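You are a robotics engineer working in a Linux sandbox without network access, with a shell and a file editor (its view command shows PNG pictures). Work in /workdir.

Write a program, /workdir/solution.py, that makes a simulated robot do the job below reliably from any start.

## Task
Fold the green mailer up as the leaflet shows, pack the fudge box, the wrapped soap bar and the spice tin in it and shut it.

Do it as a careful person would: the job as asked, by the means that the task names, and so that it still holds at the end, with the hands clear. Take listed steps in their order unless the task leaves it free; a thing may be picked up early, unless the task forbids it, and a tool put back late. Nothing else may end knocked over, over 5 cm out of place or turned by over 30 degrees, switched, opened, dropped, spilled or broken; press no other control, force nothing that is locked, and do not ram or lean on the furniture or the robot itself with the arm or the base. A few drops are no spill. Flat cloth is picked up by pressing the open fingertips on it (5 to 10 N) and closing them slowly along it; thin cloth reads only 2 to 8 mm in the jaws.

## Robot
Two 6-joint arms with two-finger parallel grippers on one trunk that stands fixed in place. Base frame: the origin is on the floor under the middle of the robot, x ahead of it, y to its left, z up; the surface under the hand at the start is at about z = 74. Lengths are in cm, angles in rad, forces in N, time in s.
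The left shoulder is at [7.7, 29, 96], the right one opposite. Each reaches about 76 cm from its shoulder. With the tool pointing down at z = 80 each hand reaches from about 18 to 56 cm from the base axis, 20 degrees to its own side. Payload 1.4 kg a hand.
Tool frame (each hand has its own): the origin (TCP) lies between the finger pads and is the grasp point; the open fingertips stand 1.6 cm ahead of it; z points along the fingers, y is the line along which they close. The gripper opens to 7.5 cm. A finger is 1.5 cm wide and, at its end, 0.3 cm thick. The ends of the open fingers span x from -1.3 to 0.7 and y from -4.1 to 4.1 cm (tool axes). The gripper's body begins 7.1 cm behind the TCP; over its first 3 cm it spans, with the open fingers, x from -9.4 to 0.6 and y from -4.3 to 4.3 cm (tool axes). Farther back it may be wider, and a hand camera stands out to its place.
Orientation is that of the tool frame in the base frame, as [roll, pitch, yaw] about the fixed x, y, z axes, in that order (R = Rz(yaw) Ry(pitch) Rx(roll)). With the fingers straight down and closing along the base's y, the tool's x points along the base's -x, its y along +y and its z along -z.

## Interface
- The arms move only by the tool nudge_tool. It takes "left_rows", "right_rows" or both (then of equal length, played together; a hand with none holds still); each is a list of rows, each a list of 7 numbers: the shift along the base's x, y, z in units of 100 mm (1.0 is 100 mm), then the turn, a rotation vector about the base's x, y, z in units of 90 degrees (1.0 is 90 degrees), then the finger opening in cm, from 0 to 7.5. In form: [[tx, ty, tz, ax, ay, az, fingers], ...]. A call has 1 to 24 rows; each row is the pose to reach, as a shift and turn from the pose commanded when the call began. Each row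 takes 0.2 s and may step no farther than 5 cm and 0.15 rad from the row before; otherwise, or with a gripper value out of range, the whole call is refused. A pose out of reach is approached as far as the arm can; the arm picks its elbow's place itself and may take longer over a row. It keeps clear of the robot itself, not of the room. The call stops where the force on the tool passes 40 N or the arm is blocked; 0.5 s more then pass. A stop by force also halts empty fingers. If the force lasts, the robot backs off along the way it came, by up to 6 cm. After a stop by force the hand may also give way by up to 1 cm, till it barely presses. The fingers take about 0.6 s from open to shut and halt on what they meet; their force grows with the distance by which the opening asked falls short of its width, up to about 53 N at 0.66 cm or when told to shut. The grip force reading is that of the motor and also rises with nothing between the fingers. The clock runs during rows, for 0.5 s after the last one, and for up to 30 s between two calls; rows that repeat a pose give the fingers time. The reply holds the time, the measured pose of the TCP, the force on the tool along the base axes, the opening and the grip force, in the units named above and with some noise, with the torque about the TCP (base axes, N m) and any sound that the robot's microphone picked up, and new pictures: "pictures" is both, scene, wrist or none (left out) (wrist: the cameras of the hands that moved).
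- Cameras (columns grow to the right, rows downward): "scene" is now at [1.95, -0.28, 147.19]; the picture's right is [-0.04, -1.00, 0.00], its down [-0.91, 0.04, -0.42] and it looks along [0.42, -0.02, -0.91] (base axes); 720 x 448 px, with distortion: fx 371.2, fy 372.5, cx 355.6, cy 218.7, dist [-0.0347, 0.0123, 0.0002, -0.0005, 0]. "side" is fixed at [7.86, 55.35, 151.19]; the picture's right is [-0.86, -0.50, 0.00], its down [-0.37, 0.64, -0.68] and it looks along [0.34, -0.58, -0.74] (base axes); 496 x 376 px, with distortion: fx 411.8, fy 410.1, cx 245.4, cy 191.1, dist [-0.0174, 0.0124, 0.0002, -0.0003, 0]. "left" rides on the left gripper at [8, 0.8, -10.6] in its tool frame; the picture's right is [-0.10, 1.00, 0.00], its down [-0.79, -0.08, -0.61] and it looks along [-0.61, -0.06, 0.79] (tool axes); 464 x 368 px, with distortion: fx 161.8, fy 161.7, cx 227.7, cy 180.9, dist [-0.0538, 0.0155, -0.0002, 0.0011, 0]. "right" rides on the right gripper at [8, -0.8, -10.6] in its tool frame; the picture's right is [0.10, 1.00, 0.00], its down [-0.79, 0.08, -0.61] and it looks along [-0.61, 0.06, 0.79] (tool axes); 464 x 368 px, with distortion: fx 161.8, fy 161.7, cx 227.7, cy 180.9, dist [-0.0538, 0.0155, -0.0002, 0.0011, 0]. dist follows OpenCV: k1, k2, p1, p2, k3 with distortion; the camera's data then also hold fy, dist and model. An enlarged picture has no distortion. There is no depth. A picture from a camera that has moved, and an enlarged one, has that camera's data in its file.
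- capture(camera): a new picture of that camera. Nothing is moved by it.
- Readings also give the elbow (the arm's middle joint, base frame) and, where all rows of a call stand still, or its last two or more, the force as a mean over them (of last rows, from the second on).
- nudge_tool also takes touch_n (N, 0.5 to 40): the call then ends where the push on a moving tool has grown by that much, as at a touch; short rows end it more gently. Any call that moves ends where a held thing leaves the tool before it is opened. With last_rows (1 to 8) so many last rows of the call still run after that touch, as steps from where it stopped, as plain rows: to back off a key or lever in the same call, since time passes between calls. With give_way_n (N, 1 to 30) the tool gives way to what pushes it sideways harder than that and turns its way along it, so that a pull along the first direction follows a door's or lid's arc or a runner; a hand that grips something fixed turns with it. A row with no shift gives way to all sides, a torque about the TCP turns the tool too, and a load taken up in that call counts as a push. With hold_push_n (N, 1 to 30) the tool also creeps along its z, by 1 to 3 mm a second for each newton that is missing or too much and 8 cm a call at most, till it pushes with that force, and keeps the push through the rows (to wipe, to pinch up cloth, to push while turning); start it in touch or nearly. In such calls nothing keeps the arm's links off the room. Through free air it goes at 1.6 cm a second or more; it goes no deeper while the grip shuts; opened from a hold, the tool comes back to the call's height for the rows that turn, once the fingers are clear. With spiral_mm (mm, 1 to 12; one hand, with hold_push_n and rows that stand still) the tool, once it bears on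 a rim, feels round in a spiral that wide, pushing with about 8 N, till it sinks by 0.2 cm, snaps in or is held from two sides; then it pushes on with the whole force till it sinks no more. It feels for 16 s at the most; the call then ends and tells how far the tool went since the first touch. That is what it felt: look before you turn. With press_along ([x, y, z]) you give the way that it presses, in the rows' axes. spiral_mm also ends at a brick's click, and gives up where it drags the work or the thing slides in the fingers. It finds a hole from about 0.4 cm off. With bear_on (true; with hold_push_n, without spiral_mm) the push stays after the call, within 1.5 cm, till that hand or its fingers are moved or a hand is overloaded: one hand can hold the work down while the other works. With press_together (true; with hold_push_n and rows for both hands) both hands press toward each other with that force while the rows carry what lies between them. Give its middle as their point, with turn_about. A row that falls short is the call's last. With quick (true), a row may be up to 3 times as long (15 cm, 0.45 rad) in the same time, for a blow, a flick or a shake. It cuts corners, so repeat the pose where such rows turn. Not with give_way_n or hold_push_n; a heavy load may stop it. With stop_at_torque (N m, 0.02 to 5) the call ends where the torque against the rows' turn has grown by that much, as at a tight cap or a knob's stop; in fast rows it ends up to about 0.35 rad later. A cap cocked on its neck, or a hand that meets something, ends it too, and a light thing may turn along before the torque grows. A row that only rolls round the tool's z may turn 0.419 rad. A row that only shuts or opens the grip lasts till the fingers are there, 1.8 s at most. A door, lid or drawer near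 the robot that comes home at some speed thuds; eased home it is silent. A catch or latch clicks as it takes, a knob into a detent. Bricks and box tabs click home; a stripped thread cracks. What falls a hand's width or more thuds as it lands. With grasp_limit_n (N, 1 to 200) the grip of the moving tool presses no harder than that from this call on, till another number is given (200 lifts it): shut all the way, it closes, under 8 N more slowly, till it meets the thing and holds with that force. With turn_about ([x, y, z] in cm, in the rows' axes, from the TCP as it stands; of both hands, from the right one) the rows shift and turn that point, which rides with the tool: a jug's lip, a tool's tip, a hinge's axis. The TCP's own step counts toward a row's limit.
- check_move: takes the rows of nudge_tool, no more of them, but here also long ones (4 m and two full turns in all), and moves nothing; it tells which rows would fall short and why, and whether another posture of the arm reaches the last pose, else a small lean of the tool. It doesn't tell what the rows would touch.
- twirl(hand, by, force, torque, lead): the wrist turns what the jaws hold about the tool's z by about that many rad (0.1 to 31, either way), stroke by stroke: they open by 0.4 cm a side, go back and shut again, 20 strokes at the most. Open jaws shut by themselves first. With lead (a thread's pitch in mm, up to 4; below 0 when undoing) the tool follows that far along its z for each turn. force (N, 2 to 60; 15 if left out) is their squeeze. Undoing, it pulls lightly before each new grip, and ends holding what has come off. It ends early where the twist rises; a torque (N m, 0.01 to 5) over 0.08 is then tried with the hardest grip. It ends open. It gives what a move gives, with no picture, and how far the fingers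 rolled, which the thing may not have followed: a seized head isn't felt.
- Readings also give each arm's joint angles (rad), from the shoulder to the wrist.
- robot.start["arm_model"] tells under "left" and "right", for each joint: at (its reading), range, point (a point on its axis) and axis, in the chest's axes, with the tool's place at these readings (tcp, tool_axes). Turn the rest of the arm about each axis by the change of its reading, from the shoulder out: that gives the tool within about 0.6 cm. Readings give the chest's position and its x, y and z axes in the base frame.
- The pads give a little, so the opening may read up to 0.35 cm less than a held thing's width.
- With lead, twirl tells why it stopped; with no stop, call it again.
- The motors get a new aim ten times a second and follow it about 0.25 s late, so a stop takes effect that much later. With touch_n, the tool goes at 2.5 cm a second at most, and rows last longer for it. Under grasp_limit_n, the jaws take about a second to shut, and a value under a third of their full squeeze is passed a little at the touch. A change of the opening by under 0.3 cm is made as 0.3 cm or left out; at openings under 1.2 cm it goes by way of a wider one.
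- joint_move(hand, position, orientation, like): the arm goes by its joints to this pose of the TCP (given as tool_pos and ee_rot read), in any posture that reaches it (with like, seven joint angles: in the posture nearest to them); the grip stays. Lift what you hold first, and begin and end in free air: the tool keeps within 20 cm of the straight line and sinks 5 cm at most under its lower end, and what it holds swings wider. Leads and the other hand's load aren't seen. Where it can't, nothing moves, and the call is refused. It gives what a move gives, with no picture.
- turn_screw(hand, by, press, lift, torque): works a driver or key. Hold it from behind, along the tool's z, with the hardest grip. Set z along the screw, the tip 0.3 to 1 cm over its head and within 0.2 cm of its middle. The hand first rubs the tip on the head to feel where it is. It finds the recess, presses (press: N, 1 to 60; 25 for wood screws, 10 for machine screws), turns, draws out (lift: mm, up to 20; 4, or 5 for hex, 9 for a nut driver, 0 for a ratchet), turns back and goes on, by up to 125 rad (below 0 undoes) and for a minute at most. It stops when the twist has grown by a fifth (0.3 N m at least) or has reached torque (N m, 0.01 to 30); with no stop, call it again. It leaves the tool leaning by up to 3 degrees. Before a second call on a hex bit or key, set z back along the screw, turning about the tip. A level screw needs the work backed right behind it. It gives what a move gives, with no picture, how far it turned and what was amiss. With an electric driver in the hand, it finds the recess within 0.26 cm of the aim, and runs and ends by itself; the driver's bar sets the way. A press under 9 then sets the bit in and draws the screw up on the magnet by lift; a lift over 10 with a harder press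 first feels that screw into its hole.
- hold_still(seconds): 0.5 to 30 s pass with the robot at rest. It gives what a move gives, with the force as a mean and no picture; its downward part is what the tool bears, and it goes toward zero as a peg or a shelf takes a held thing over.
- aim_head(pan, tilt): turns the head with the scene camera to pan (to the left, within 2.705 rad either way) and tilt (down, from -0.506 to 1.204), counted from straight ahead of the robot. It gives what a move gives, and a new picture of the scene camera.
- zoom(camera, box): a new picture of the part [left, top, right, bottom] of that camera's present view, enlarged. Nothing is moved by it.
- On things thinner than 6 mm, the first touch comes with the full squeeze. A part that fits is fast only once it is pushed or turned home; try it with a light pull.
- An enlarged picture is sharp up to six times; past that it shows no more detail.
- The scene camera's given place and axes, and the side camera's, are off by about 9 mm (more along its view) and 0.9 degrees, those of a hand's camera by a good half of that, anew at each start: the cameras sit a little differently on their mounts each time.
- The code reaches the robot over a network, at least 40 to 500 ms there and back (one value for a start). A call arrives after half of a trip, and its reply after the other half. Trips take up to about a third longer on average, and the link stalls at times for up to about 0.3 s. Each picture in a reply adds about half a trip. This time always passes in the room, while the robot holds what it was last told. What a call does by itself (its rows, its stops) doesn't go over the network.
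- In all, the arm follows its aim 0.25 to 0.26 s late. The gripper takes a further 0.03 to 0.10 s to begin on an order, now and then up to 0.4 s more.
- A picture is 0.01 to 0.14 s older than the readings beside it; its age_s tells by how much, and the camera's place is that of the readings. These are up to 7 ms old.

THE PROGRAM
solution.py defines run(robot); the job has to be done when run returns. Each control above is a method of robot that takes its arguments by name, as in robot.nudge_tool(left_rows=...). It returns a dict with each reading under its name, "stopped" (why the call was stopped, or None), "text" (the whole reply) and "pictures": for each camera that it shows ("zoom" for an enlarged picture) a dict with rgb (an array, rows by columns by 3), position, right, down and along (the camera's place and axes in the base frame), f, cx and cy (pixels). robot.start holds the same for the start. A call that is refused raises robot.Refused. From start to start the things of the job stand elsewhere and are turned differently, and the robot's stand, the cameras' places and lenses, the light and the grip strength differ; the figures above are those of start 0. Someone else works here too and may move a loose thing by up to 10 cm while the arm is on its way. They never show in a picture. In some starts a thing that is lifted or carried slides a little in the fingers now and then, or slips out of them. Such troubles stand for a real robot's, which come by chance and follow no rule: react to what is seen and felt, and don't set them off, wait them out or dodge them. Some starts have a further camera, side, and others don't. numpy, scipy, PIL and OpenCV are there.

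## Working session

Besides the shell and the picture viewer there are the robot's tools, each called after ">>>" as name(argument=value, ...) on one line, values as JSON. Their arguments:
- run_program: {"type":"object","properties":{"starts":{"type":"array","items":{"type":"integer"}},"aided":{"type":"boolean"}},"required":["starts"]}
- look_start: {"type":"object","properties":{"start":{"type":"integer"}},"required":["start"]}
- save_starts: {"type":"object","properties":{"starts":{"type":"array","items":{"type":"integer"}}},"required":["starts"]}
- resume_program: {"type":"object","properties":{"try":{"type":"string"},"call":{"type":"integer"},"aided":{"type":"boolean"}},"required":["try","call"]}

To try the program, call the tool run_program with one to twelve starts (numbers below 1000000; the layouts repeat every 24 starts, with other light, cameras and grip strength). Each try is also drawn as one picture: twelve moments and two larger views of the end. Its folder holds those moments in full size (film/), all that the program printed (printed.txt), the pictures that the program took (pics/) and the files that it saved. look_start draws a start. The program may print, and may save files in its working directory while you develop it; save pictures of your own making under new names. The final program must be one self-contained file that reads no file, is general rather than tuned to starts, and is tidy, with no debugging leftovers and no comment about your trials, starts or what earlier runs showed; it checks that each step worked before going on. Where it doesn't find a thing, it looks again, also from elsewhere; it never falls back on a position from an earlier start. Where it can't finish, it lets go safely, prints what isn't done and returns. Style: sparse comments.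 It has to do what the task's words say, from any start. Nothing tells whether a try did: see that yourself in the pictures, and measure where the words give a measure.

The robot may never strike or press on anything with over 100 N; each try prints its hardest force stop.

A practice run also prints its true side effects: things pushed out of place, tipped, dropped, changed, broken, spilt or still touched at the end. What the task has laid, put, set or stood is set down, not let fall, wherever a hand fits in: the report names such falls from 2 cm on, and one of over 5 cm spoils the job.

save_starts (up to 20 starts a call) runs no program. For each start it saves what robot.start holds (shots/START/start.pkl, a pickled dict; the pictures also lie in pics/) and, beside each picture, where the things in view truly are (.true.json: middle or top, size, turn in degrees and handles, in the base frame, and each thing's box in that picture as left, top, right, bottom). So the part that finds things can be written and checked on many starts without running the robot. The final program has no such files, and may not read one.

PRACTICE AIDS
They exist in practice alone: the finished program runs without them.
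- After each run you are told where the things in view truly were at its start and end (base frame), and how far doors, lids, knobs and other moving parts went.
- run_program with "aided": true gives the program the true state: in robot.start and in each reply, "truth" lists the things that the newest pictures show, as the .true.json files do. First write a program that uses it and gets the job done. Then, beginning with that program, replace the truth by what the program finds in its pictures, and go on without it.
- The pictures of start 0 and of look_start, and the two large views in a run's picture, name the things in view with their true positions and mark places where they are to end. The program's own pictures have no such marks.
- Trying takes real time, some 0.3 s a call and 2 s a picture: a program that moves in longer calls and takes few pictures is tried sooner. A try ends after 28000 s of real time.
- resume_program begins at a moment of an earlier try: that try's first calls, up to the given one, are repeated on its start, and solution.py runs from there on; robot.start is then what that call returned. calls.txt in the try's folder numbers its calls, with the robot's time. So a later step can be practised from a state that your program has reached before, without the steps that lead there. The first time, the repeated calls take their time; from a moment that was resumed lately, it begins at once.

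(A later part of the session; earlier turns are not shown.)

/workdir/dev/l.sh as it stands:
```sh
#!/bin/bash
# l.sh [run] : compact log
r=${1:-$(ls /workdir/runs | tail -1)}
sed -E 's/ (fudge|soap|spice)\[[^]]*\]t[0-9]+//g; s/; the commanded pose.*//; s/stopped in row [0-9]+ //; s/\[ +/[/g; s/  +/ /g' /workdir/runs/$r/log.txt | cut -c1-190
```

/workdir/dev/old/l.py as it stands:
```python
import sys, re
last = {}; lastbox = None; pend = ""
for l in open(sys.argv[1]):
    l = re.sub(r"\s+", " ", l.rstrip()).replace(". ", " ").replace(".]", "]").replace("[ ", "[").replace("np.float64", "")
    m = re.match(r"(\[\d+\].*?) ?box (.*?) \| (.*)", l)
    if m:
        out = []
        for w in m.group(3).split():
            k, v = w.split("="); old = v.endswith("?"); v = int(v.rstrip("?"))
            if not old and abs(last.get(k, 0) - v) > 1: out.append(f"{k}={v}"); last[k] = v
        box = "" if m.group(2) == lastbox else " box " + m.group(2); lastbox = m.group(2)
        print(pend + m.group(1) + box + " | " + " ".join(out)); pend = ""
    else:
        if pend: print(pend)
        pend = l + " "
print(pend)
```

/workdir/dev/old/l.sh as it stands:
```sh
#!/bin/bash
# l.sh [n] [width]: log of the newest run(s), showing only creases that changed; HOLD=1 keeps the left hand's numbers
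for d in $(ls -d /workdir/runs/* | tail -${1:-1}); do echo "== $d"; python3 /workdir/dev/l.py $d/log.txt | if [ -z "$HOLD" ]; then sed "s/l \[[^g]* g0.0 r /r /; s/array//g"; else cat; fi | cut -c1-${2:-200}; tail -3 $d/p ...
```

View /workdir/runs/123_start372/film/07_132s.png

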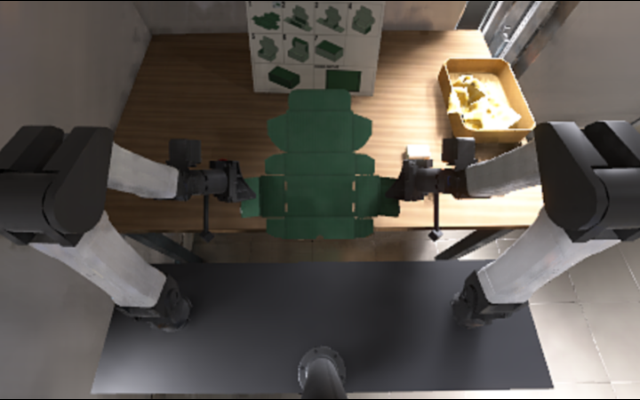

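```bash
cd /workdir; cat dev/harness.py; sed -n 85,100p runs/123_start372/calls.txt | cut -c1-400; for r in runs/123_* runs/120_* runs/119_*; do echo $r $(grep -A14 -m1 '^== 2' $r/log.txt 2>/dev/null| grep -m1 LOOK | cut -c1-100) $(grep -m1 '^edge' $r/log.txt 2>/dev/null); done
```

```text
# ================================================================ DEV HARNESS
import pickle, builtins, time, traceback, os
np.set_printoptions(precision=1, suppress=True, linewidth=200)
def log(*a):
    with open("log.txt", "a") as f: builtins.print(*a, file=f)
def print(*a): log("PRINT", *a); builtins.print(*[str(x)[:160] for x in a])
TRUE = {"front wall": "front", "back wall": "back", "lid": "lid"}
for _h in HANDS:
    TRUE.update({f"{_h} outer wall": f"{_h} outer", f"{_h} wall top": f"{_h} top", f"{_h} inner wall": f"{_h} inner",
                 f"{_h} front ear": f"{_h} front ear", f"{_h} back ear": f"{_h} back ear", f"{_h} lid wing": f"{_h} wing"})
GOODS = {"fudge box": "block", "wrapped soap bar": "block", "spice tin": "tin"}
def short(n): return "".join(w[0] for w in n.split()).upper() if " " in n else n
class Spy:
    def __init__(s, robot):
        s.robot = robot; s.start = robot.start; s.Refused = robot.Refused; s.things = {}; s.n = 0; s.t = 0; s.fresh = set(); s.shown = {}; s.job = None; s.G = None; s.pic = None
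        s.note(robot.start, "start")
    def note(s, r, name):
        s.t = r.get("t", s.t)
        for p in (r.get("pictures") or {}).values(): s.pic = p
        for l in r["text"].split("\n"):
            if not re.match(r"(t:|stops so far|left_|right_|chest|head pan|(left|right) joints allow|[0-9.]+ times|taken|$)", l): log(f"  >>[{s.n}]", l[:230])
        s.fresh = set()
        for t in r.get("truth") or []:
            n = t["name"].replace("green mailer ", ""); n = TRUE.get(n, "flap" if "flap" in n else n)
            s.things[n] = t; s.fresh.add(n)
    def derive(s):
        T, F = s.things, s.fresh
        if "green mailer" not in F: return
        c = vec(*T["green mailer"]["centre"]); a = rad(T["green mailer"]["yaw"]); u0 = vec(np.cos(a), np.sin(a), 0)
        vs = [vec(*T[f"{h} {n}"]["axis"]) * -SIDE[h] for h in HANDS for n in ("outer", "top", "inner") if f"{h} {n}" in F]
        us = [(vec(*T[f"{h} outer"]["pivot"]) - c) * SIDE[h] for h in HANDS if f"{h} outer" in F]
        u = unit(sum(us)) if us else u0
        if u0 @ u < 0: u0 = -u0
        if len(us) < 2: u = u0
        u = unit(u + u0)
        tilt = T["green mailer"]["tilt"]
        v = unit(sum(vs)) if vs else np.cross(Z, u) * np.cos(rad(tilt)) - Z * np.sin(rad(tilt)); v = unit(v - u * (u @ v)); w = np.cross(u, v)
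        rock = -np.degrees(np.arcsin(v[2])); o = c + v * 5.65 - np.cross(Z, u) * 5.65
        s.pose = vec(o[0], o[1], (np.degrees(np.arctan2(u[1], u[0])) + 180) % 180 - 90)
        def ang(part, sign):
            d = [vec(*T[f"{h} {part}"]["axis"]) * -SIDE[h] for h in HANDS if f"{h} {part}" in F]
            return np.degrees(np.arctan2(sign * sum(d) @ w, sum(d) @ v)) if d else None
        def put(n, val):
            if n not in F and val is not None: T[n] = dict(now=(val + 60) % 360 - 60); F.add(n)
        put("base", rock if abs(rock) > 1.5 else 0); put("front", ang("front ear", -1)); put("back", ang("back ear", 1))
        l = ang("wing", 1)
        if l is not None and "back" in T: put("lid", l - T["back"]["now"])
    def mapped(s, p, turn=0):
        if s.G is None: return vec(*p), turn
        a, b = s.G; q = b.point(a.local(vec(*p))); return q, turn + b.turn - a.turn
    def truth(s, m):
        s.derive()
        if not hasattr(s, "pose"): return m
        p, turn = s.mapped((*s.pose[:2], TABLE), s.pose[2])
        return m.folded({n: s.things[n]["now"] for n in NAMES if n in s.fresh}).at(p[0], p[1], turn)
    def changes(s):
        s.derive(); out = []
        if "green mailer" in s.fresh:
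            p, turn = s.mapped((*s.pose[:2], TABLE), s.pose[2]); p = vec(p[0], p[1], turn / 4)
            if norm(p - s.shown.get("box", 0)) > 0.35: s.shown["box"] = p; out.append(f"box({p[0]:.1f},{p[1]:.1f},{turn:.0f})")
        for n in NAMES:
            if n in s.fresh and abs(s.things[n]["now"] - s.shown.get(n, 0)) > 2.5: s.shown[n] = s.things[n]["now"]; out.append(f"{short(n)}={s.shown[n]:.0f}")
        if s.step in ("bend_flap", "close_lid") and "flap" in s.fresh and s.job.m:
            hinge = s.mapped(s.things["flap"]["pivot"])[0]; a = s.job.body.arm["right"]; m = s.job.m
            out.append(f"hinge{m.local(hinge)[1:]} rear{m.local(a.point(finger(a.width, -1)))[1:]} front{m.local(a.point(finger(a.width, 1)))[1:]}")
        for n in GOODS:
            if n in s.fresh and norm(vec(*s.things[n]["centre"]) - s.shown.get(n, 0)) > 0.6:
                s.shown[n] = vec(*s.things[n]["centre"]); out.append(f"{n.split()[-2]}{s.job.m.local(s.mapped(s.shown[n])[0]) if s.job and s.job.m else s.shown[n]}t{s.things[n]['tilt']}")
        return " ".join(out)
    def __getattr__(s, name):
        f = getattr(s.robot, name)
        def call(*a, **k):
            r = f(*a, **k); s.n += 1; s.note(r, name); return r
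        return call

_play = Body.play
def logged_play(b, rows, **k):
    try: _play(b, rows, **k)
    finally:
        s = b.robot; m = s.job.m
        if rows and m:
            out = []
            for h in rows:
                a = b.arm[h]
                if norm(a.here.p - parked(h).p) > 4: out.append(f"{h[0]}{m.local(a.point(), h)} d{(m.local(m.origin + a.shortfall, h))} g{a.width:.1f}" + (f" F{a.strain:.0f}" if a.strain > 24 else ""))
            ch = s.changes()
            if out or ch: log(f" [{s.n}]", *out, "|", ch)
Body.play = logged_play

_mailer, _goods, _gauge, _wrist = Eyes.mailer, Eyes.goods, Eyes.gauge_arms, Eyes.wrist
STORE = []
def store(kind, view, pic, **k):
    if MOCK: return
    ok, png = cv2.imencode(".png", pic["rgb"])
    with open("views.pkl", "ab") as f: pickle.dump(dict(kind=kind, pic={**pic, "rgb": png}, pose=view.pose, **k), f)
_follow, _close_up = follow, Eyes.close_up
def follow(view, guesses, changed):
    s = SPY[0]
    if MOCK: return guesses[0], 1
    expected = guesses[0]; true = s.truth(expected) if s.things else None; fresh = [n for n in NAMES if n in s.fresh]
    store("mailer", view, s.pic, balls=s.job.eyes.balls(), n=s.n, expected=expected.state, guesses=[g.state for g in guesses], changed=list(changed), true=true and true.state, fresh=fresh, step=s.step, goods={n: (s.mapped(s.things[n]["centre"], s.things[n]["yaw"])) for n in GOODS if n in s.things})
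    m, sup = (true, 1) if USE_TRUTH else _follow(view, guesses, changed); err = []
    if true:
        e = m.state - true.state
        if norm(e[:2]) > 0.3 or abs(e[2]) > 1.2: err.append(f"pose{e[:3]}")
        err += [f"{short(n)}:{m[n]:.0f}/{true[n]:.0f}" for n in fresh if abs(m[n] - true[n]) > (3 if n in ("front", "back") else 7) and n[-3:] not in ("top", "ner")]
        err += [f"{h[0]}roll:{m.roll(h):.0f}/{true.roll(h):.0f}" for h in HANDS if abs(m.roll(h) - true.roll(h)) > 8 and h + " inner" in fresh]
    hide = [f"{h} {p}" for h in m.latched for p in SIDE_PARTS]
    log(f"LOOK[{s.n}] ({m.x:.1f},{m.y:.1f},{m.turn:.0f}) s{sup:.2f}", *m.latched, *[f"{short(n)}={m[n]:.0f}" for n in NAMES if abs(m[n]) > 4 and n not in hide], *(["ERR"] + err if err else [])); s.changes()
    return m, sup
SPY = [None]
def dev_mailer(e, guesses, changed):
    return guesses[0] if MOCK else _mailer(e, guesses, changed)
if MOCK: Eyes.close_up = lambda *a: None; Eyes.near = None
Eyes.mailer = dev_mailer
def true_goods(s, kind):
    return [Good(kind, HALF_SIZES[kind][-("soap" in n)], p, rot(Z, t)) for n, k in GOODS.items() if k == kind and n in s.things for p, t in [s.mapped(s.things[n]["centre"], s.things[n]["yaw"])]]
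def dev_goods(e, kinds, places):
    s = e.robot
    found = [] if MOCK else _goods(e, kinds, places); out = []
    for g in found:
        true = true_goods(s, g.kind); t = min(true, key=lambda t: norm(t.centre - g.centre)) if true else g
        out.append(f"{g.kind}{g.centre[:2]} s{g.support:.2f} e{norm(g.centre - t.centre):.1f},{(np.degrees(rotvec(g.axes @ t.axes.T)[2]) + 90) % 180 - 90 if g.kind != 'tin' else 0:.0f}")
    log("GOODS", len(kinds), *out)
    if MOCK: return [g for k in sorted(set(kinds)) for g in true_goods(s, k)[::-1][:kinds.count(k)]]
    return found
Eyes.goods = dev_goods
_slide, _filling = slide_in_hand, filling
def slide_in_hand(view, good):
    v = 0 if MOCK else _slide(view, good); log(f"   slide {v:.1f}"); return v
def filling(view, m):
    v = 30 * SPY[0].tried.count("14") + 30 * SPY[0].tried.count("15") + 30 * SPY[0].tried.count("16") if MOCK else _filling(view, m); log(f"   filling {v:.0f}"); return v
_side = lid_from_side
def lid_from_side(view, m):
    if MOCK: return m
    s = SPY[0]; new = _side(view, m); t = s.truth(m); log(f"SIDE lid {new['lid']:.0f}/{t['lid']:.0f} flap {new['flap']:.0f}/{t['flap']:.0f}")
    store("side", view, s.pic, balls=s.job.eyes.balls(), n=s.n, expected=m.state, true=t.state, changed=["lid", "flap"]); return new
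def dev_gauge(e, blank, sights):
    s = e.robot
    new = blank if MOCK else _gauge(e, blank, sights)
    if s.things:
        if not MOCK: e.close_up(new.surface(), 5)
        true = s.truth(new); s.G = (true, new)
        log("gauge", {h: len(v) for h, v in sights.items()}, "frame error", new.state[:3] - true.state[:3], "head", e.fix * vec(1, 1, 1, 57, 57, 57))
    for h, arm in e.body.arm.items():
        if not MOCK: log("  ", h, "residuals", np.round([norm(change_between(pose, nudged(arm.kin.pose(q), e.mount[h]))[:3] * 1) * 10 for q, pose, w in [(q, (p[0] + new.origin - blank.origin, p[1]), w) for q, p, w in sights[h]]], 1), "mm; offsets", np.degrees(arm.nominal.at - arm.kin.at))
    return new
Eyes.gauge_arms = dev_gauge
def dev_wrist(e, h):
    view = _wrist(e, h); s = e.robot
    if s.job.m: store("wrist", view, s.pic, balls=e.balls(), n=s.n, hand=h, step=s.step, tool=e.body.arm[h].kin.pose(e.body.arm[h].q), goods={n: (s.mapped(s.things[n]["centre"], s.things[n]["yaw"])) for n in GOODS if n in s.fresh})
    return view
Eyes.wrist = dev_wrist

class Done(Exception): pass
_achieve, _size_up = Job.achieve, Job.size_up
def save(job, k):
    s = job.body.robot; job.body.robot = job.eyes.robot = None
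    if not MOCK: pickle.dump(dict(job={**vars(job), "body": {**vars(job.body), "arm": {h: {**vars(a), "kin": vars(a.kin), "nominal": vars(a.nominal)} for h, a in job.body.arm.items()}}, "eyes": {k: v for k, v in vars(job.eyes).items() if k not in ("body", "wide", "near")}, "m": job.m.state, "failed": [], "goods": [vars(g) for g in job.goods]}, start={k: ({c: {**p, "rgb": None} for c, p in v.items()} if k == "pictures" else v) for k, v in s.start.items()}, n=s.n, things=s.things, G=s.G and [m.state for m in s.G], wide={**vars(job.eyes.wide), "image": None, "hidden": None}), open(f"ck{k}.pkl", "wb"))
    job.body.robot = job.eyes.robot = s
def dev_achieve(job, what, done, step, *args, **k):
    s = job.body.robot; s.k = getattr(s, "k", 0) + 1 if "k" in vars(s) else 1
    if RESUME and s.k < RESUME[1]: return
    if s.k > LAST: raise Done()
    def logged(*a):
        s.step = step.__name__; save(job, s.k) if not os.path.exists(f"ck{s.k}.pkl") else save(job, f"{s.k}_{s.n}")
        log(f"== {s.k} {step.__name__} {a} call {s.n} t {s.t:.0f}"); s.tried.append(f"{s.k}"); return step(*a)
    logged.__name__ = step.__name__
    return _achieve(job, what, done, logged, *args, **k)
Job.achieve = dev_achieve
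def dev_size_up(job):
    if not RESUME:
        _size_up(job); log("edge", job.edge, "clutter", len(job.clutter))
Job.size_up = dev_size_up
def bare(cls, d):
    o = object.__new__(cls); vars(o).update(d); return o
def run(robot):
    s = SPY[0] = Spy(robot); s.step = "size_up"; s.tried = []
    if RESUME:
        ck = pickle.load(open(f"/workdir/runs/{RESUME[0]}/ck{RESUME[2] if len(RESUME) > 2 else RESUME[1]}.pkl", "rb")); s.start, s.n = ck["start"], ck["n"]; s.things = ck["things"] | s.things; s.G = ck["G"] and [Mailer(g) for g in ck["G"]]
    job = s.job = Job(s)
    if RESUME:
        d = ck["job"]; vars(job).update({k: v for k, v in d.items() if k not in ("body", "eyes")}); job.m = Mailer(d["m"]); job.goods = [bare(Good, g) for g in d["goods"] if "half" in g]; job.unpacked = ["block", "block", "tin"]; job.failed = []; job.undone = [1, 2, 3]; job.retrievals = 0; job.laid = []; job.body.clicked = set(job.m.latched)
        for h, a in d["body"]["arm"].items(): vars(job.body.arm[h]).update({"adrift": True, **a, "kin": bare(Kinematics, a["kin"]), "nominal": bare(Kinematics, a["nominal"])})
        vars(job.eyes).update({**d["eyes"], "robot": s, "wide": bare(View, ck["wide"])})
        job.eyes.near = job.eyes.close_up(job.m.surface(), 5)
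        if RESUME[1] > 16: Job.pack_goods = lambda job: (setattr(s, "k", 20 if RESUME[1] > 20 else 16), job.unpacked.clear())
    try: job.run(); print("FINISHED")
    except Done: print("until here")
    except (Stuck, Stopped) as why: print("NOT FINISHED", why); job.let_go()
    except Exception: log(traceback.format_exc()); print("CRASH", traceback.format_exc()[-150:])
    print("steps", " ".join(s.tried), f"t {s.t:.0f}")
85 117.6 s zoom
86 123.0 s nudge_tool
87 124.2 s nudge_tool
88 127.0 s nudge_tool
89 132.4 s nudge_tool
90 135.2 s nudge_tool
91 136.3 s nudge_tool
92 138.3 s nudge_tool
93 139.5 s nudge_tool
94 144.9 s nudge_tool
95 147.2 s nudge_tool
96 148.4 s nudge_tool
97 150.7 s nudge_tool
98 153.1 s nudge_tool
99 153.2 s zoom
100 158.2 s nudge_tool
runs/123_start361 LOOK[87] (31.9,0.2,-1) s0.88 base=14 front=10 back=15 LO=-4 LT=19 LI=24 RT=20 RI=14 edge 16.105839693379515 clutter 30025
runs/123_start363 LOOK[113] (33.6,-0.0,-1) s0.89 base=14 front=13 back=15 LT=19 LI=19 RT=19 RI=19 ERR back:15/12 edge 22.75 clutter 23939
runs/123_start364 LOOK[118] (33.6,0.1,-0) s0.88 base=14 front=9 back=14 LO=-4 LT=19 LI=22 RT=19 RI=16 edge 20.75 clutter 26283
runs/123_start366 LOOK[85] (32.5,-0.3,3) s0.88 base=14 front=11 back=14 LT=20 LI=14 RO=-4 RT=19 RI=22 edge 15.102273540437107 clutter 24253
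runs/123_start370 LOOK[97] (33.4,0.2,1) s0.89 base=14 front=10 back=14 LT=20 LI=16 RT=19 RI=21 edge 20.0 clutter 22435
runs/123_start372 LOOK[99] (33.3,-0.0,-1) s0.97 base=13 back=13 LT=20 LI=21 RT=20 RI=19 edge 20.0 clutter 18641
runs/123_start374 LOOK[97] (33.0,-0.1,-1) s0.90 base=14 front=10 back=14 LO=-4 LT=19 LI=20 RT=19 RI=18 edge 17.46148966012653 clutter 30275
runs/123_start377 LOOK[83] (32.8,-2.2,1) s0.90 base=7 front=12 back=16 LT=19 LI=16 RO=-4 RT=19 RI=20 ERR back:16/12 edge 15.818886576296116 clutter 20832
runs/123_start379 LOOK[129] (33.5,0.1,1) s0.89 base=14 front=13 back=14 LO=-5 LT=19 LI=18 RT=19 RI=19 edge 19.75115539783748 clutter 28201
runs/123_start380 LOOK[114] (33.8,-0.1,-0) s0.90 base=13 front=12 back=13 LT=20 LI=18 RT=20 RI=19 edge 22.75 clutter 19355
runs/123_start382 LOOK[83] (34.5,-0.1,0) s0.92 base=13 front=12 back=13 LT=19 LI=20 RT=20 RI=21 edge 27.75 clutter 16406
runs/123_start383 edge 20.25 clutter 16089
runs/120_start337
runs/120_start340
runs/120_start342
runs/120_start343
runs/120_start350
runs/120_start353
runs/120_start355
runs/119_start336 LOOK[100] (33.5,0.1,1) s0.89 base=14 front=10 back=14 LT=19 LI=18 RO=-5 RT=19 RI=23 edge 20.5 clutter 19206
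runs/119_start338 LOOK[82] (33.2,0.9,1) s0.87 base=13 front=14 back=14 LT=19 LI=18 RT=19 RI=17 edge 23.0 clutter 29162
runs/119_start339 LOOK[113] (33.4,-0.0,-2) s0.93 base=14 back=14 LT=19 LI=19 RT=19 RI=18 edge 20.25 clutter 23664
runs/119_start341 LOOK[98] (33.9,0.0,0) s0.91 base=13 front=15 back=13 LT=20 LI=18 RT=20 RI=21 edge 27.25 clutter 12244
runs/119_start344 LOOK[83] (34.5,0.1,0) s0.85 base=14 front=14 back=13 LT=20 LI=20 RT=20 RI=23 edge 28.0 clutter 11940
runs/119_start356 LOOK[101] (33.5,0.1,-1) s0.87 base=13 front=12 back=15 LT=20 LI=17 RT=19 RI=21 edge 23.0 clutter 23265
```

```bash
cd /workdir; dev/l.sh 123_start383 | head -90
```

```text
gauge {'left': 0, 'right': 12} frame error [0.1 -0. 0.1] head [-0.7 -0.2 -0.8 -0. -1. 0.5]
 left residuals [] mm; offsets [0. 0. 0. 0. 0. 0.]
 right residuals [0.5 0.8 1.4 1.2 1.8 1.5 1.5 1.2 2.2 0.8 0.9 0.5] mm; offsets [-0.2 0.3 0.6 -0.7 0.1 0. ]
 [44] | box(34.2,-9.7,-17)
LOOK[46] (34.2,-9.8,-17) s0.96
GOODS 3 block[31.3 -40.7] s0.82 e0.1,-1 tin[36.6 20.1] s0.75 e0.0,0 block[43. -43.3] s0.67 e0.2,1
edge 20.25 clutter 16089
== 1 raise_inner_walls () call 49 t 75
 [50] l[9.1 1. 9.2] d[0. 0.3 -0.2] g0.0 r[10.5 3.4 8.9] d[0.1 0.3 0.2] g0.0 | 
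 [51] l[8.8 2.7 2.2] d[-0.2 0.1 0. ] g0.0 r[9.2 3.4 2.1] d[-0.3 0.8 0.2] g0.0 | 
 [52] l[8.6 3.5 0.6] d[-0.1 -0.2 -0.3] g0.0 r[9. 3.8 0.3] d[-0.5 0.5 0. ] g0.0 | 
 [53] l[10. 2. 0.6] d[1. -1.3 -0.3] g0.0 r[7.5 3.7 0.3] d[-1.7 -0.4 -0. ] g0.0 | box(33.9,-8.9,-14)
 [54] l[13.3 -1.8 0.5] d[0.1 -0.2 -0.2] g0.0 r[2.8 2.7 0.4] d[0.3 -0.6 -0.1] g0.0 | box(32.8,-6.1,-9)
 [55] l[15.4 -4.6 0.4] d[0.2 -0.1 -0.1] g0.0 r[-0.5 1.2 0.4] d[0.9 -0.1 -0.1] g0.0 | box(31.8,-4.1,-7)
 [56] l[16.3 -5.7 0.4] d[0.2 -0.4 -0.1] g0.0 r[-1.3 0.8 0.4] d[0.3 0.2 -0.1] g0.0 | box(31.4,-3.4,-5)
 [57] l[16.4 -6.5 0.4] d[-0. -0.5 -0.1] g0.0 r[-1.4 0.9 0.4] d[-0.3 0.7 -0.1] g0.0 | 
 [58] l[16.4 -6.5 0.3] d[-0.1 -0.4 -0. ] g0.0 r[-1.4 0.9 0.4] d[-0.3 0.7 -0.1] g0.0 | 
 [59] l[16.5 -6.6 0.4] d[-0.1 -0.3 -0.1] g0.0 r[-1.5 1.1 0.4] d[-0.1 0.6 -0.1] g0.0 | 
 [60] l[17.1 -8.2 9.2] d[0. -0.5 -0.1] g0.0 r[0.1 0.7 9.1] d[0.4 -0.3 0. ] g0.0 | 
LOOK[62] (31.3,-3.2,-5) s0.98
GOODS 3 tin[36.4 21.6] s0.87 e0.1,0 block[31.3 -40.7] s0.82 e0.1,-1 block[43. -43.3] s0.68 e0.2,-1
 [66] l[9.3 4.3 9. ] d[0.3 0.9 0.1] g0.0 r[10.4 4.7 8.7] d[-0. 0.5 0.3] g0.0 | 
 [67] l[8.3 5.7 2.2] d[0.4 0.9 0.1] g0.0 r[9. 5.3 2.1] d[-0.1 0.8 0.1] g0.0 | 
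 [68] l[8. 6.4 0.5] d[0.5 0.6 -0.2] g0.0 r[8.8 5.5 0.3] d[-0.3 0.8 0. ] g0.0 | 
 [69] l[9.4 6.5 0.5] d[1.3 -0.7 -0.2] g0.0 r[7.8 5.8 0.4] d[-1.4 0.7 -0.1] g0.0 | box(31.5,-2.6,-4)
 [70] l[12.8 5.2 0.5] d[-0.1 -0.8 -0.2] g0.0 r[3.8 7. 0.5] d[0.4 -0.5 -0.2] g0.0 | box(31.4,-0.8,-1)
 [71] l[13.4 4.4 0.4] d[-0.2 -0.8 -0.1] g0.0 r[3. 7.5 0.4] d[0.5 -0.3 -0.1] g0.0 | box(31.1,-0.5,0)
 [72] l[13.3 4.3 0.4] d[-0.1 -0.7 -0.1] g0.0 r[3. 7.5 0.4] d[0.5 -0.3 -0.1] g0.0 | 
 [73] l[13.3 4.2 0.4] d[-0.1 -0.6 -0.1] g0.0 r[3. 7.5 0.4] d[0.4 -0.3 -0.1] g0.0 | 
 [74] l[14.2 2.3 9.3] d[0.2 -0. -0.2] g0.0 r[4.9 6.7 8.9] d[0. -0.4 0.2] g0.0 | 
LOOK[76] (31.2,-0.4,1) s0.98
GOODS 3 block[31.3 -40.7] s0.82 e0.1,-1 tin[36.3 24.4] s0.81 e0.1,0 block[43. -43.3] s0.69 e0.2,-1
 [80] l[9.9 4.5 8.7] d[0.2 0.9 0.3] g0.0 r[10.3 4.7 8.6] d[-0.3 0.6 0.5] g0.0 | 
 [81] l[8.6 6.1 2.2] d[0.2 0.5 0.1] g0.0 r[9.2 5.7 1.7] d[-0.4 0.8 0.6] g0.0 | 
 [82] l[8.4 6.5 0.5] d[0.1 0.4 -0.2] g0.0 r[8.6 6.9 0.3] d[-0.1 -0.1 -0. ] g0.0 | 
 [83] l[7.9 6.6 0.6] d[-1.7 0.3 -0.3] g0.0 r[9.3 7. 0.4] d[1.5 -0.3 -0.1] g0.0 | 
 [84] l[3.9 7.4 0.6] d[-0.1 -0.6 -0.3] g0.0 r[13. 6.7 0.4] d[0.1 -0.2 -0.1] g0.0 | box(31.6,-3.3,-2)
 [85] l[3.5 7.4 0.6] d[0.4 -0.6 -0.3] g0.0 r[13.1 6.7 0.4] d[0. -0.2 -0.1] g0.0 | 
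 [86] l[5.3 5.9 9.2] d[-0.2 -0.1 0.2] g0.0 r[14.3 5.5 9.4] d[0.3 -0.3 -0.3] g0.0 | 
LOOK[88] (31.5,-3.3,-2) s0.98
GOODS 3 tin[36.3 24.4] s0.81 e0.1,0 block[31.3 -40.7] s0.81 e0.1,-1 block[43. -43.3] s0.69 e0.2,-1
 [92] l[20.6 -0.8 4.8] d[-0.1 0.3 0.1] g7.5 r[20.5 -0.9 4.9] d[0. 0.3 0.1] g7.5 | 
 [93] l[20.6 -0.8 1.9] d[-0.1 0.2 -1. ] g7.5 r[20.5 -0.7 1.1] d[0.1 0.2 -0.1] g7.5 | 
 [94] l[14.3 0.6 2.8] d[4.6 -1.1 -0.8] g7.5 r[14.9 0.5 1.7] d[4. -1.1 -0.6] g7.5 | box(32.4,0.7,-1)
 >>[95] left hand out of reach, approached as far as the arm can: row 13 (row 13: the arm would meet the other arm; short by 0.4 cm and 0.052 rad)
 >>[96] (left hand): the arm was blocked (hand on the other arm)
 [96] l[8.2 0.1 6.5] d[-0. 0. 0.] g7.5 r[8.3 0.2 5.7] d[0. 0. 0.] g7.5 | box(32.6,2.0,-2)
PRINT raise_inner_walls was stopped: (left hand): the arm was blocked (hand on the other arm)
 [97] l[8.2 0.1 6.5] d[-0. 0. 0.] g7.5 | 
 [98] l[9.1 1.1 14. ] d[-0.1 0.2 0.3] g7.5 | 
 [99] r[8.3 0.2 5.7] d[0. 0. 0.] g7.5 | 
 [100] r[8.9 1.1 13.5] d[-0.1 0.1 0.1] g7.5 | 
LOOK[104] (32.6,2.0,-2) s0.98
== 1 raise_inner_walls () call 104 t 179
 [105] l[10. 2.9 9. ] d[-0.1 0.7 0. ] g0.0 r[9.9 3.6 9.2] d[0.2 0.5 -0.2] g0.0 | 
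 [106] l[8.8 4. 1.9] d[0.1 0.9 0.3] g0.0 r[8.9 4.6 2. ] d[-0. 0.6 0.2] g0.0 | 
 [107] l[8.4 4.8 0.5] d[0.1 0.4 -0.2] g0.0 r[8.5 5.2 0.3] d[-0. 0.3 -0. ] g0.0 | 
 [108] l[7.6 5. 0.6] d[-1.7 0.2 -0.3] g0.0 r[9.7 5.6 0.4] d[1.4 -0. -0.1] g0.0 | box(32.7,1.4,-2)
 [109] l[3.4 5.8 0.6] d[-0.1 -0.7 -0.3] g0.0 r[13.5 6.1 0.4] d[0.2 -0.4 -0.1] g0.0 | box(33.1,-1.1,-3)
 [110] l[0.8 5.8 0.6] d[0.8 -0.8 -0.3] g0.0 r[15.4 6.1 0.4] d[0. -0.2 -0.1] g0.0 | box(33.1,-2.6,-3)
 [111] l[0.8 5.8 0.6] d[0.8 -0.8 -0.3] g0.0 r[15.4 6.1 0.4] d[-0.1 -0.1 -0.1] g0.0 | 
 [112] l[0.9 5.8 0.6] d[0.8 -0.8 -0.3] g0.0 r[15.5 6. 0.4] d[-0.2 -0.1 -0.1] g0.0 | 
 [113] l[1. 5.7 0.5] d[0.7 -0.7 -0.2] g0.0 r[15.5 6. 0.4] d[-0.2 -0.1 -0.1] g0.0 | 
 [114] l[2.5 4.3 9.1] d[-0. -0.2 0.2] g0.0 r[16.8 4.7 9.2] d[0.3 -0.2 -0.1] g0.0 | 
LOOK[116] (33.1,-2.6,-3) s0.97
GOODS 3 tin[36.6 27.1] s0.84 e0.0,0 block[31.3 -40.7] s0.82 e0.1,-1 block[43. -43.3] s0.69 e0.2,-1
 [120] l[20.8 -0.7 5.1] d[-0.2 0.1 -0.2] g7.5 r[20.3 -0.9 5. ] d[0.2 0.4 -0. ] g7.5 | 
 [121] l[20.6 -0.8 2. ] d[-0.1 0.2 -1. ] g7.5 r[20.3 -0.9 1.1] d[0.2 0.3 -0.1] g7.5 | 
PRINT raise_inner_walls was stopped: a finger came down on something
 [122] l[20.8 -1.1 2.2] d[-0.1 0.3 -0.2] g7.5 | 
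 [123] l[22.5 0.6 9.6] d[-0. 0.1 0. ] g7.5 | 
 [124] r[20.2 -1. 1.2] d[0.1 0.1 -0.1] g7.5 | 
 [125] r[22.2 0.6 8.6] d[-0.1 0. 0.1] g7.5 | 
LOOK[127] (33.0,-2.6,-3) s0.98 LT=8 LI=-6 RT=8 RI=-6
== 1 raise_inner_walls () call 127 t 226
 [128] l[20.6 -0.7 4.8] d[-0.1 0.1 0.2] g7.5 r[20.5 -1. 4.7] d[-0. 0.4 0.2] g7.5 | 
 [129] l[20.5 -0.8 2. ] d[0.1 0.2 -1. ] g7.5 r[20.4 -0.8 1.1] d[0.1 0.2 -0.1] g7.5 | 
PRINT raise_inner_walls was stopped: a finger came down on something
 [130] l[20.4 -0.9 2.2] d[0. 0.1 -0.2] g7.5 | 
 [131] l[22.5 0.4 9.6] d[-0.2 0.3 0.1] g7.5 | 
 [132] r[20.3 -0.9 1.2] d[0.1 0.2 -0.1] g7.5 | 
 [133] r[22.3 0.8 8.8] d[-0.1 0. -0.1] g7.5 | 
LOOK[135] (33.0,-2.6,-3) s0.98 LT=18 LI=-10 RT=17 RI=-10
== 1 raise_inner_walls () call 135 t 244
 [136] l[20.3 -0.4 5.1] d[0.2 -0.2 -0.1] g7.5 r[20.5 -0.8 4.7] d[0. 0.2 0.3] g7.5 | 
 [137] l[20.4 -0.9 2. ] d[0.1 0.3 -1. ] g7.5 r[20.5 -0.8 1.1] d[0. 0.2 -0.1] g7.5 | 
PRINT raise_inner_walls was stopped: a finger came down on something
 [138] l[20.4 -1. 2.2] d[0. 0.2 -0.1] g7.5 | 
 [139] l[22.4 0.4 9.5] d[-0.1 0.3 0.1] g7.5 | 
 [140] r[20.5 -0.9 1.2] d[0. 0.1 -0.1] g7.5 | 
```

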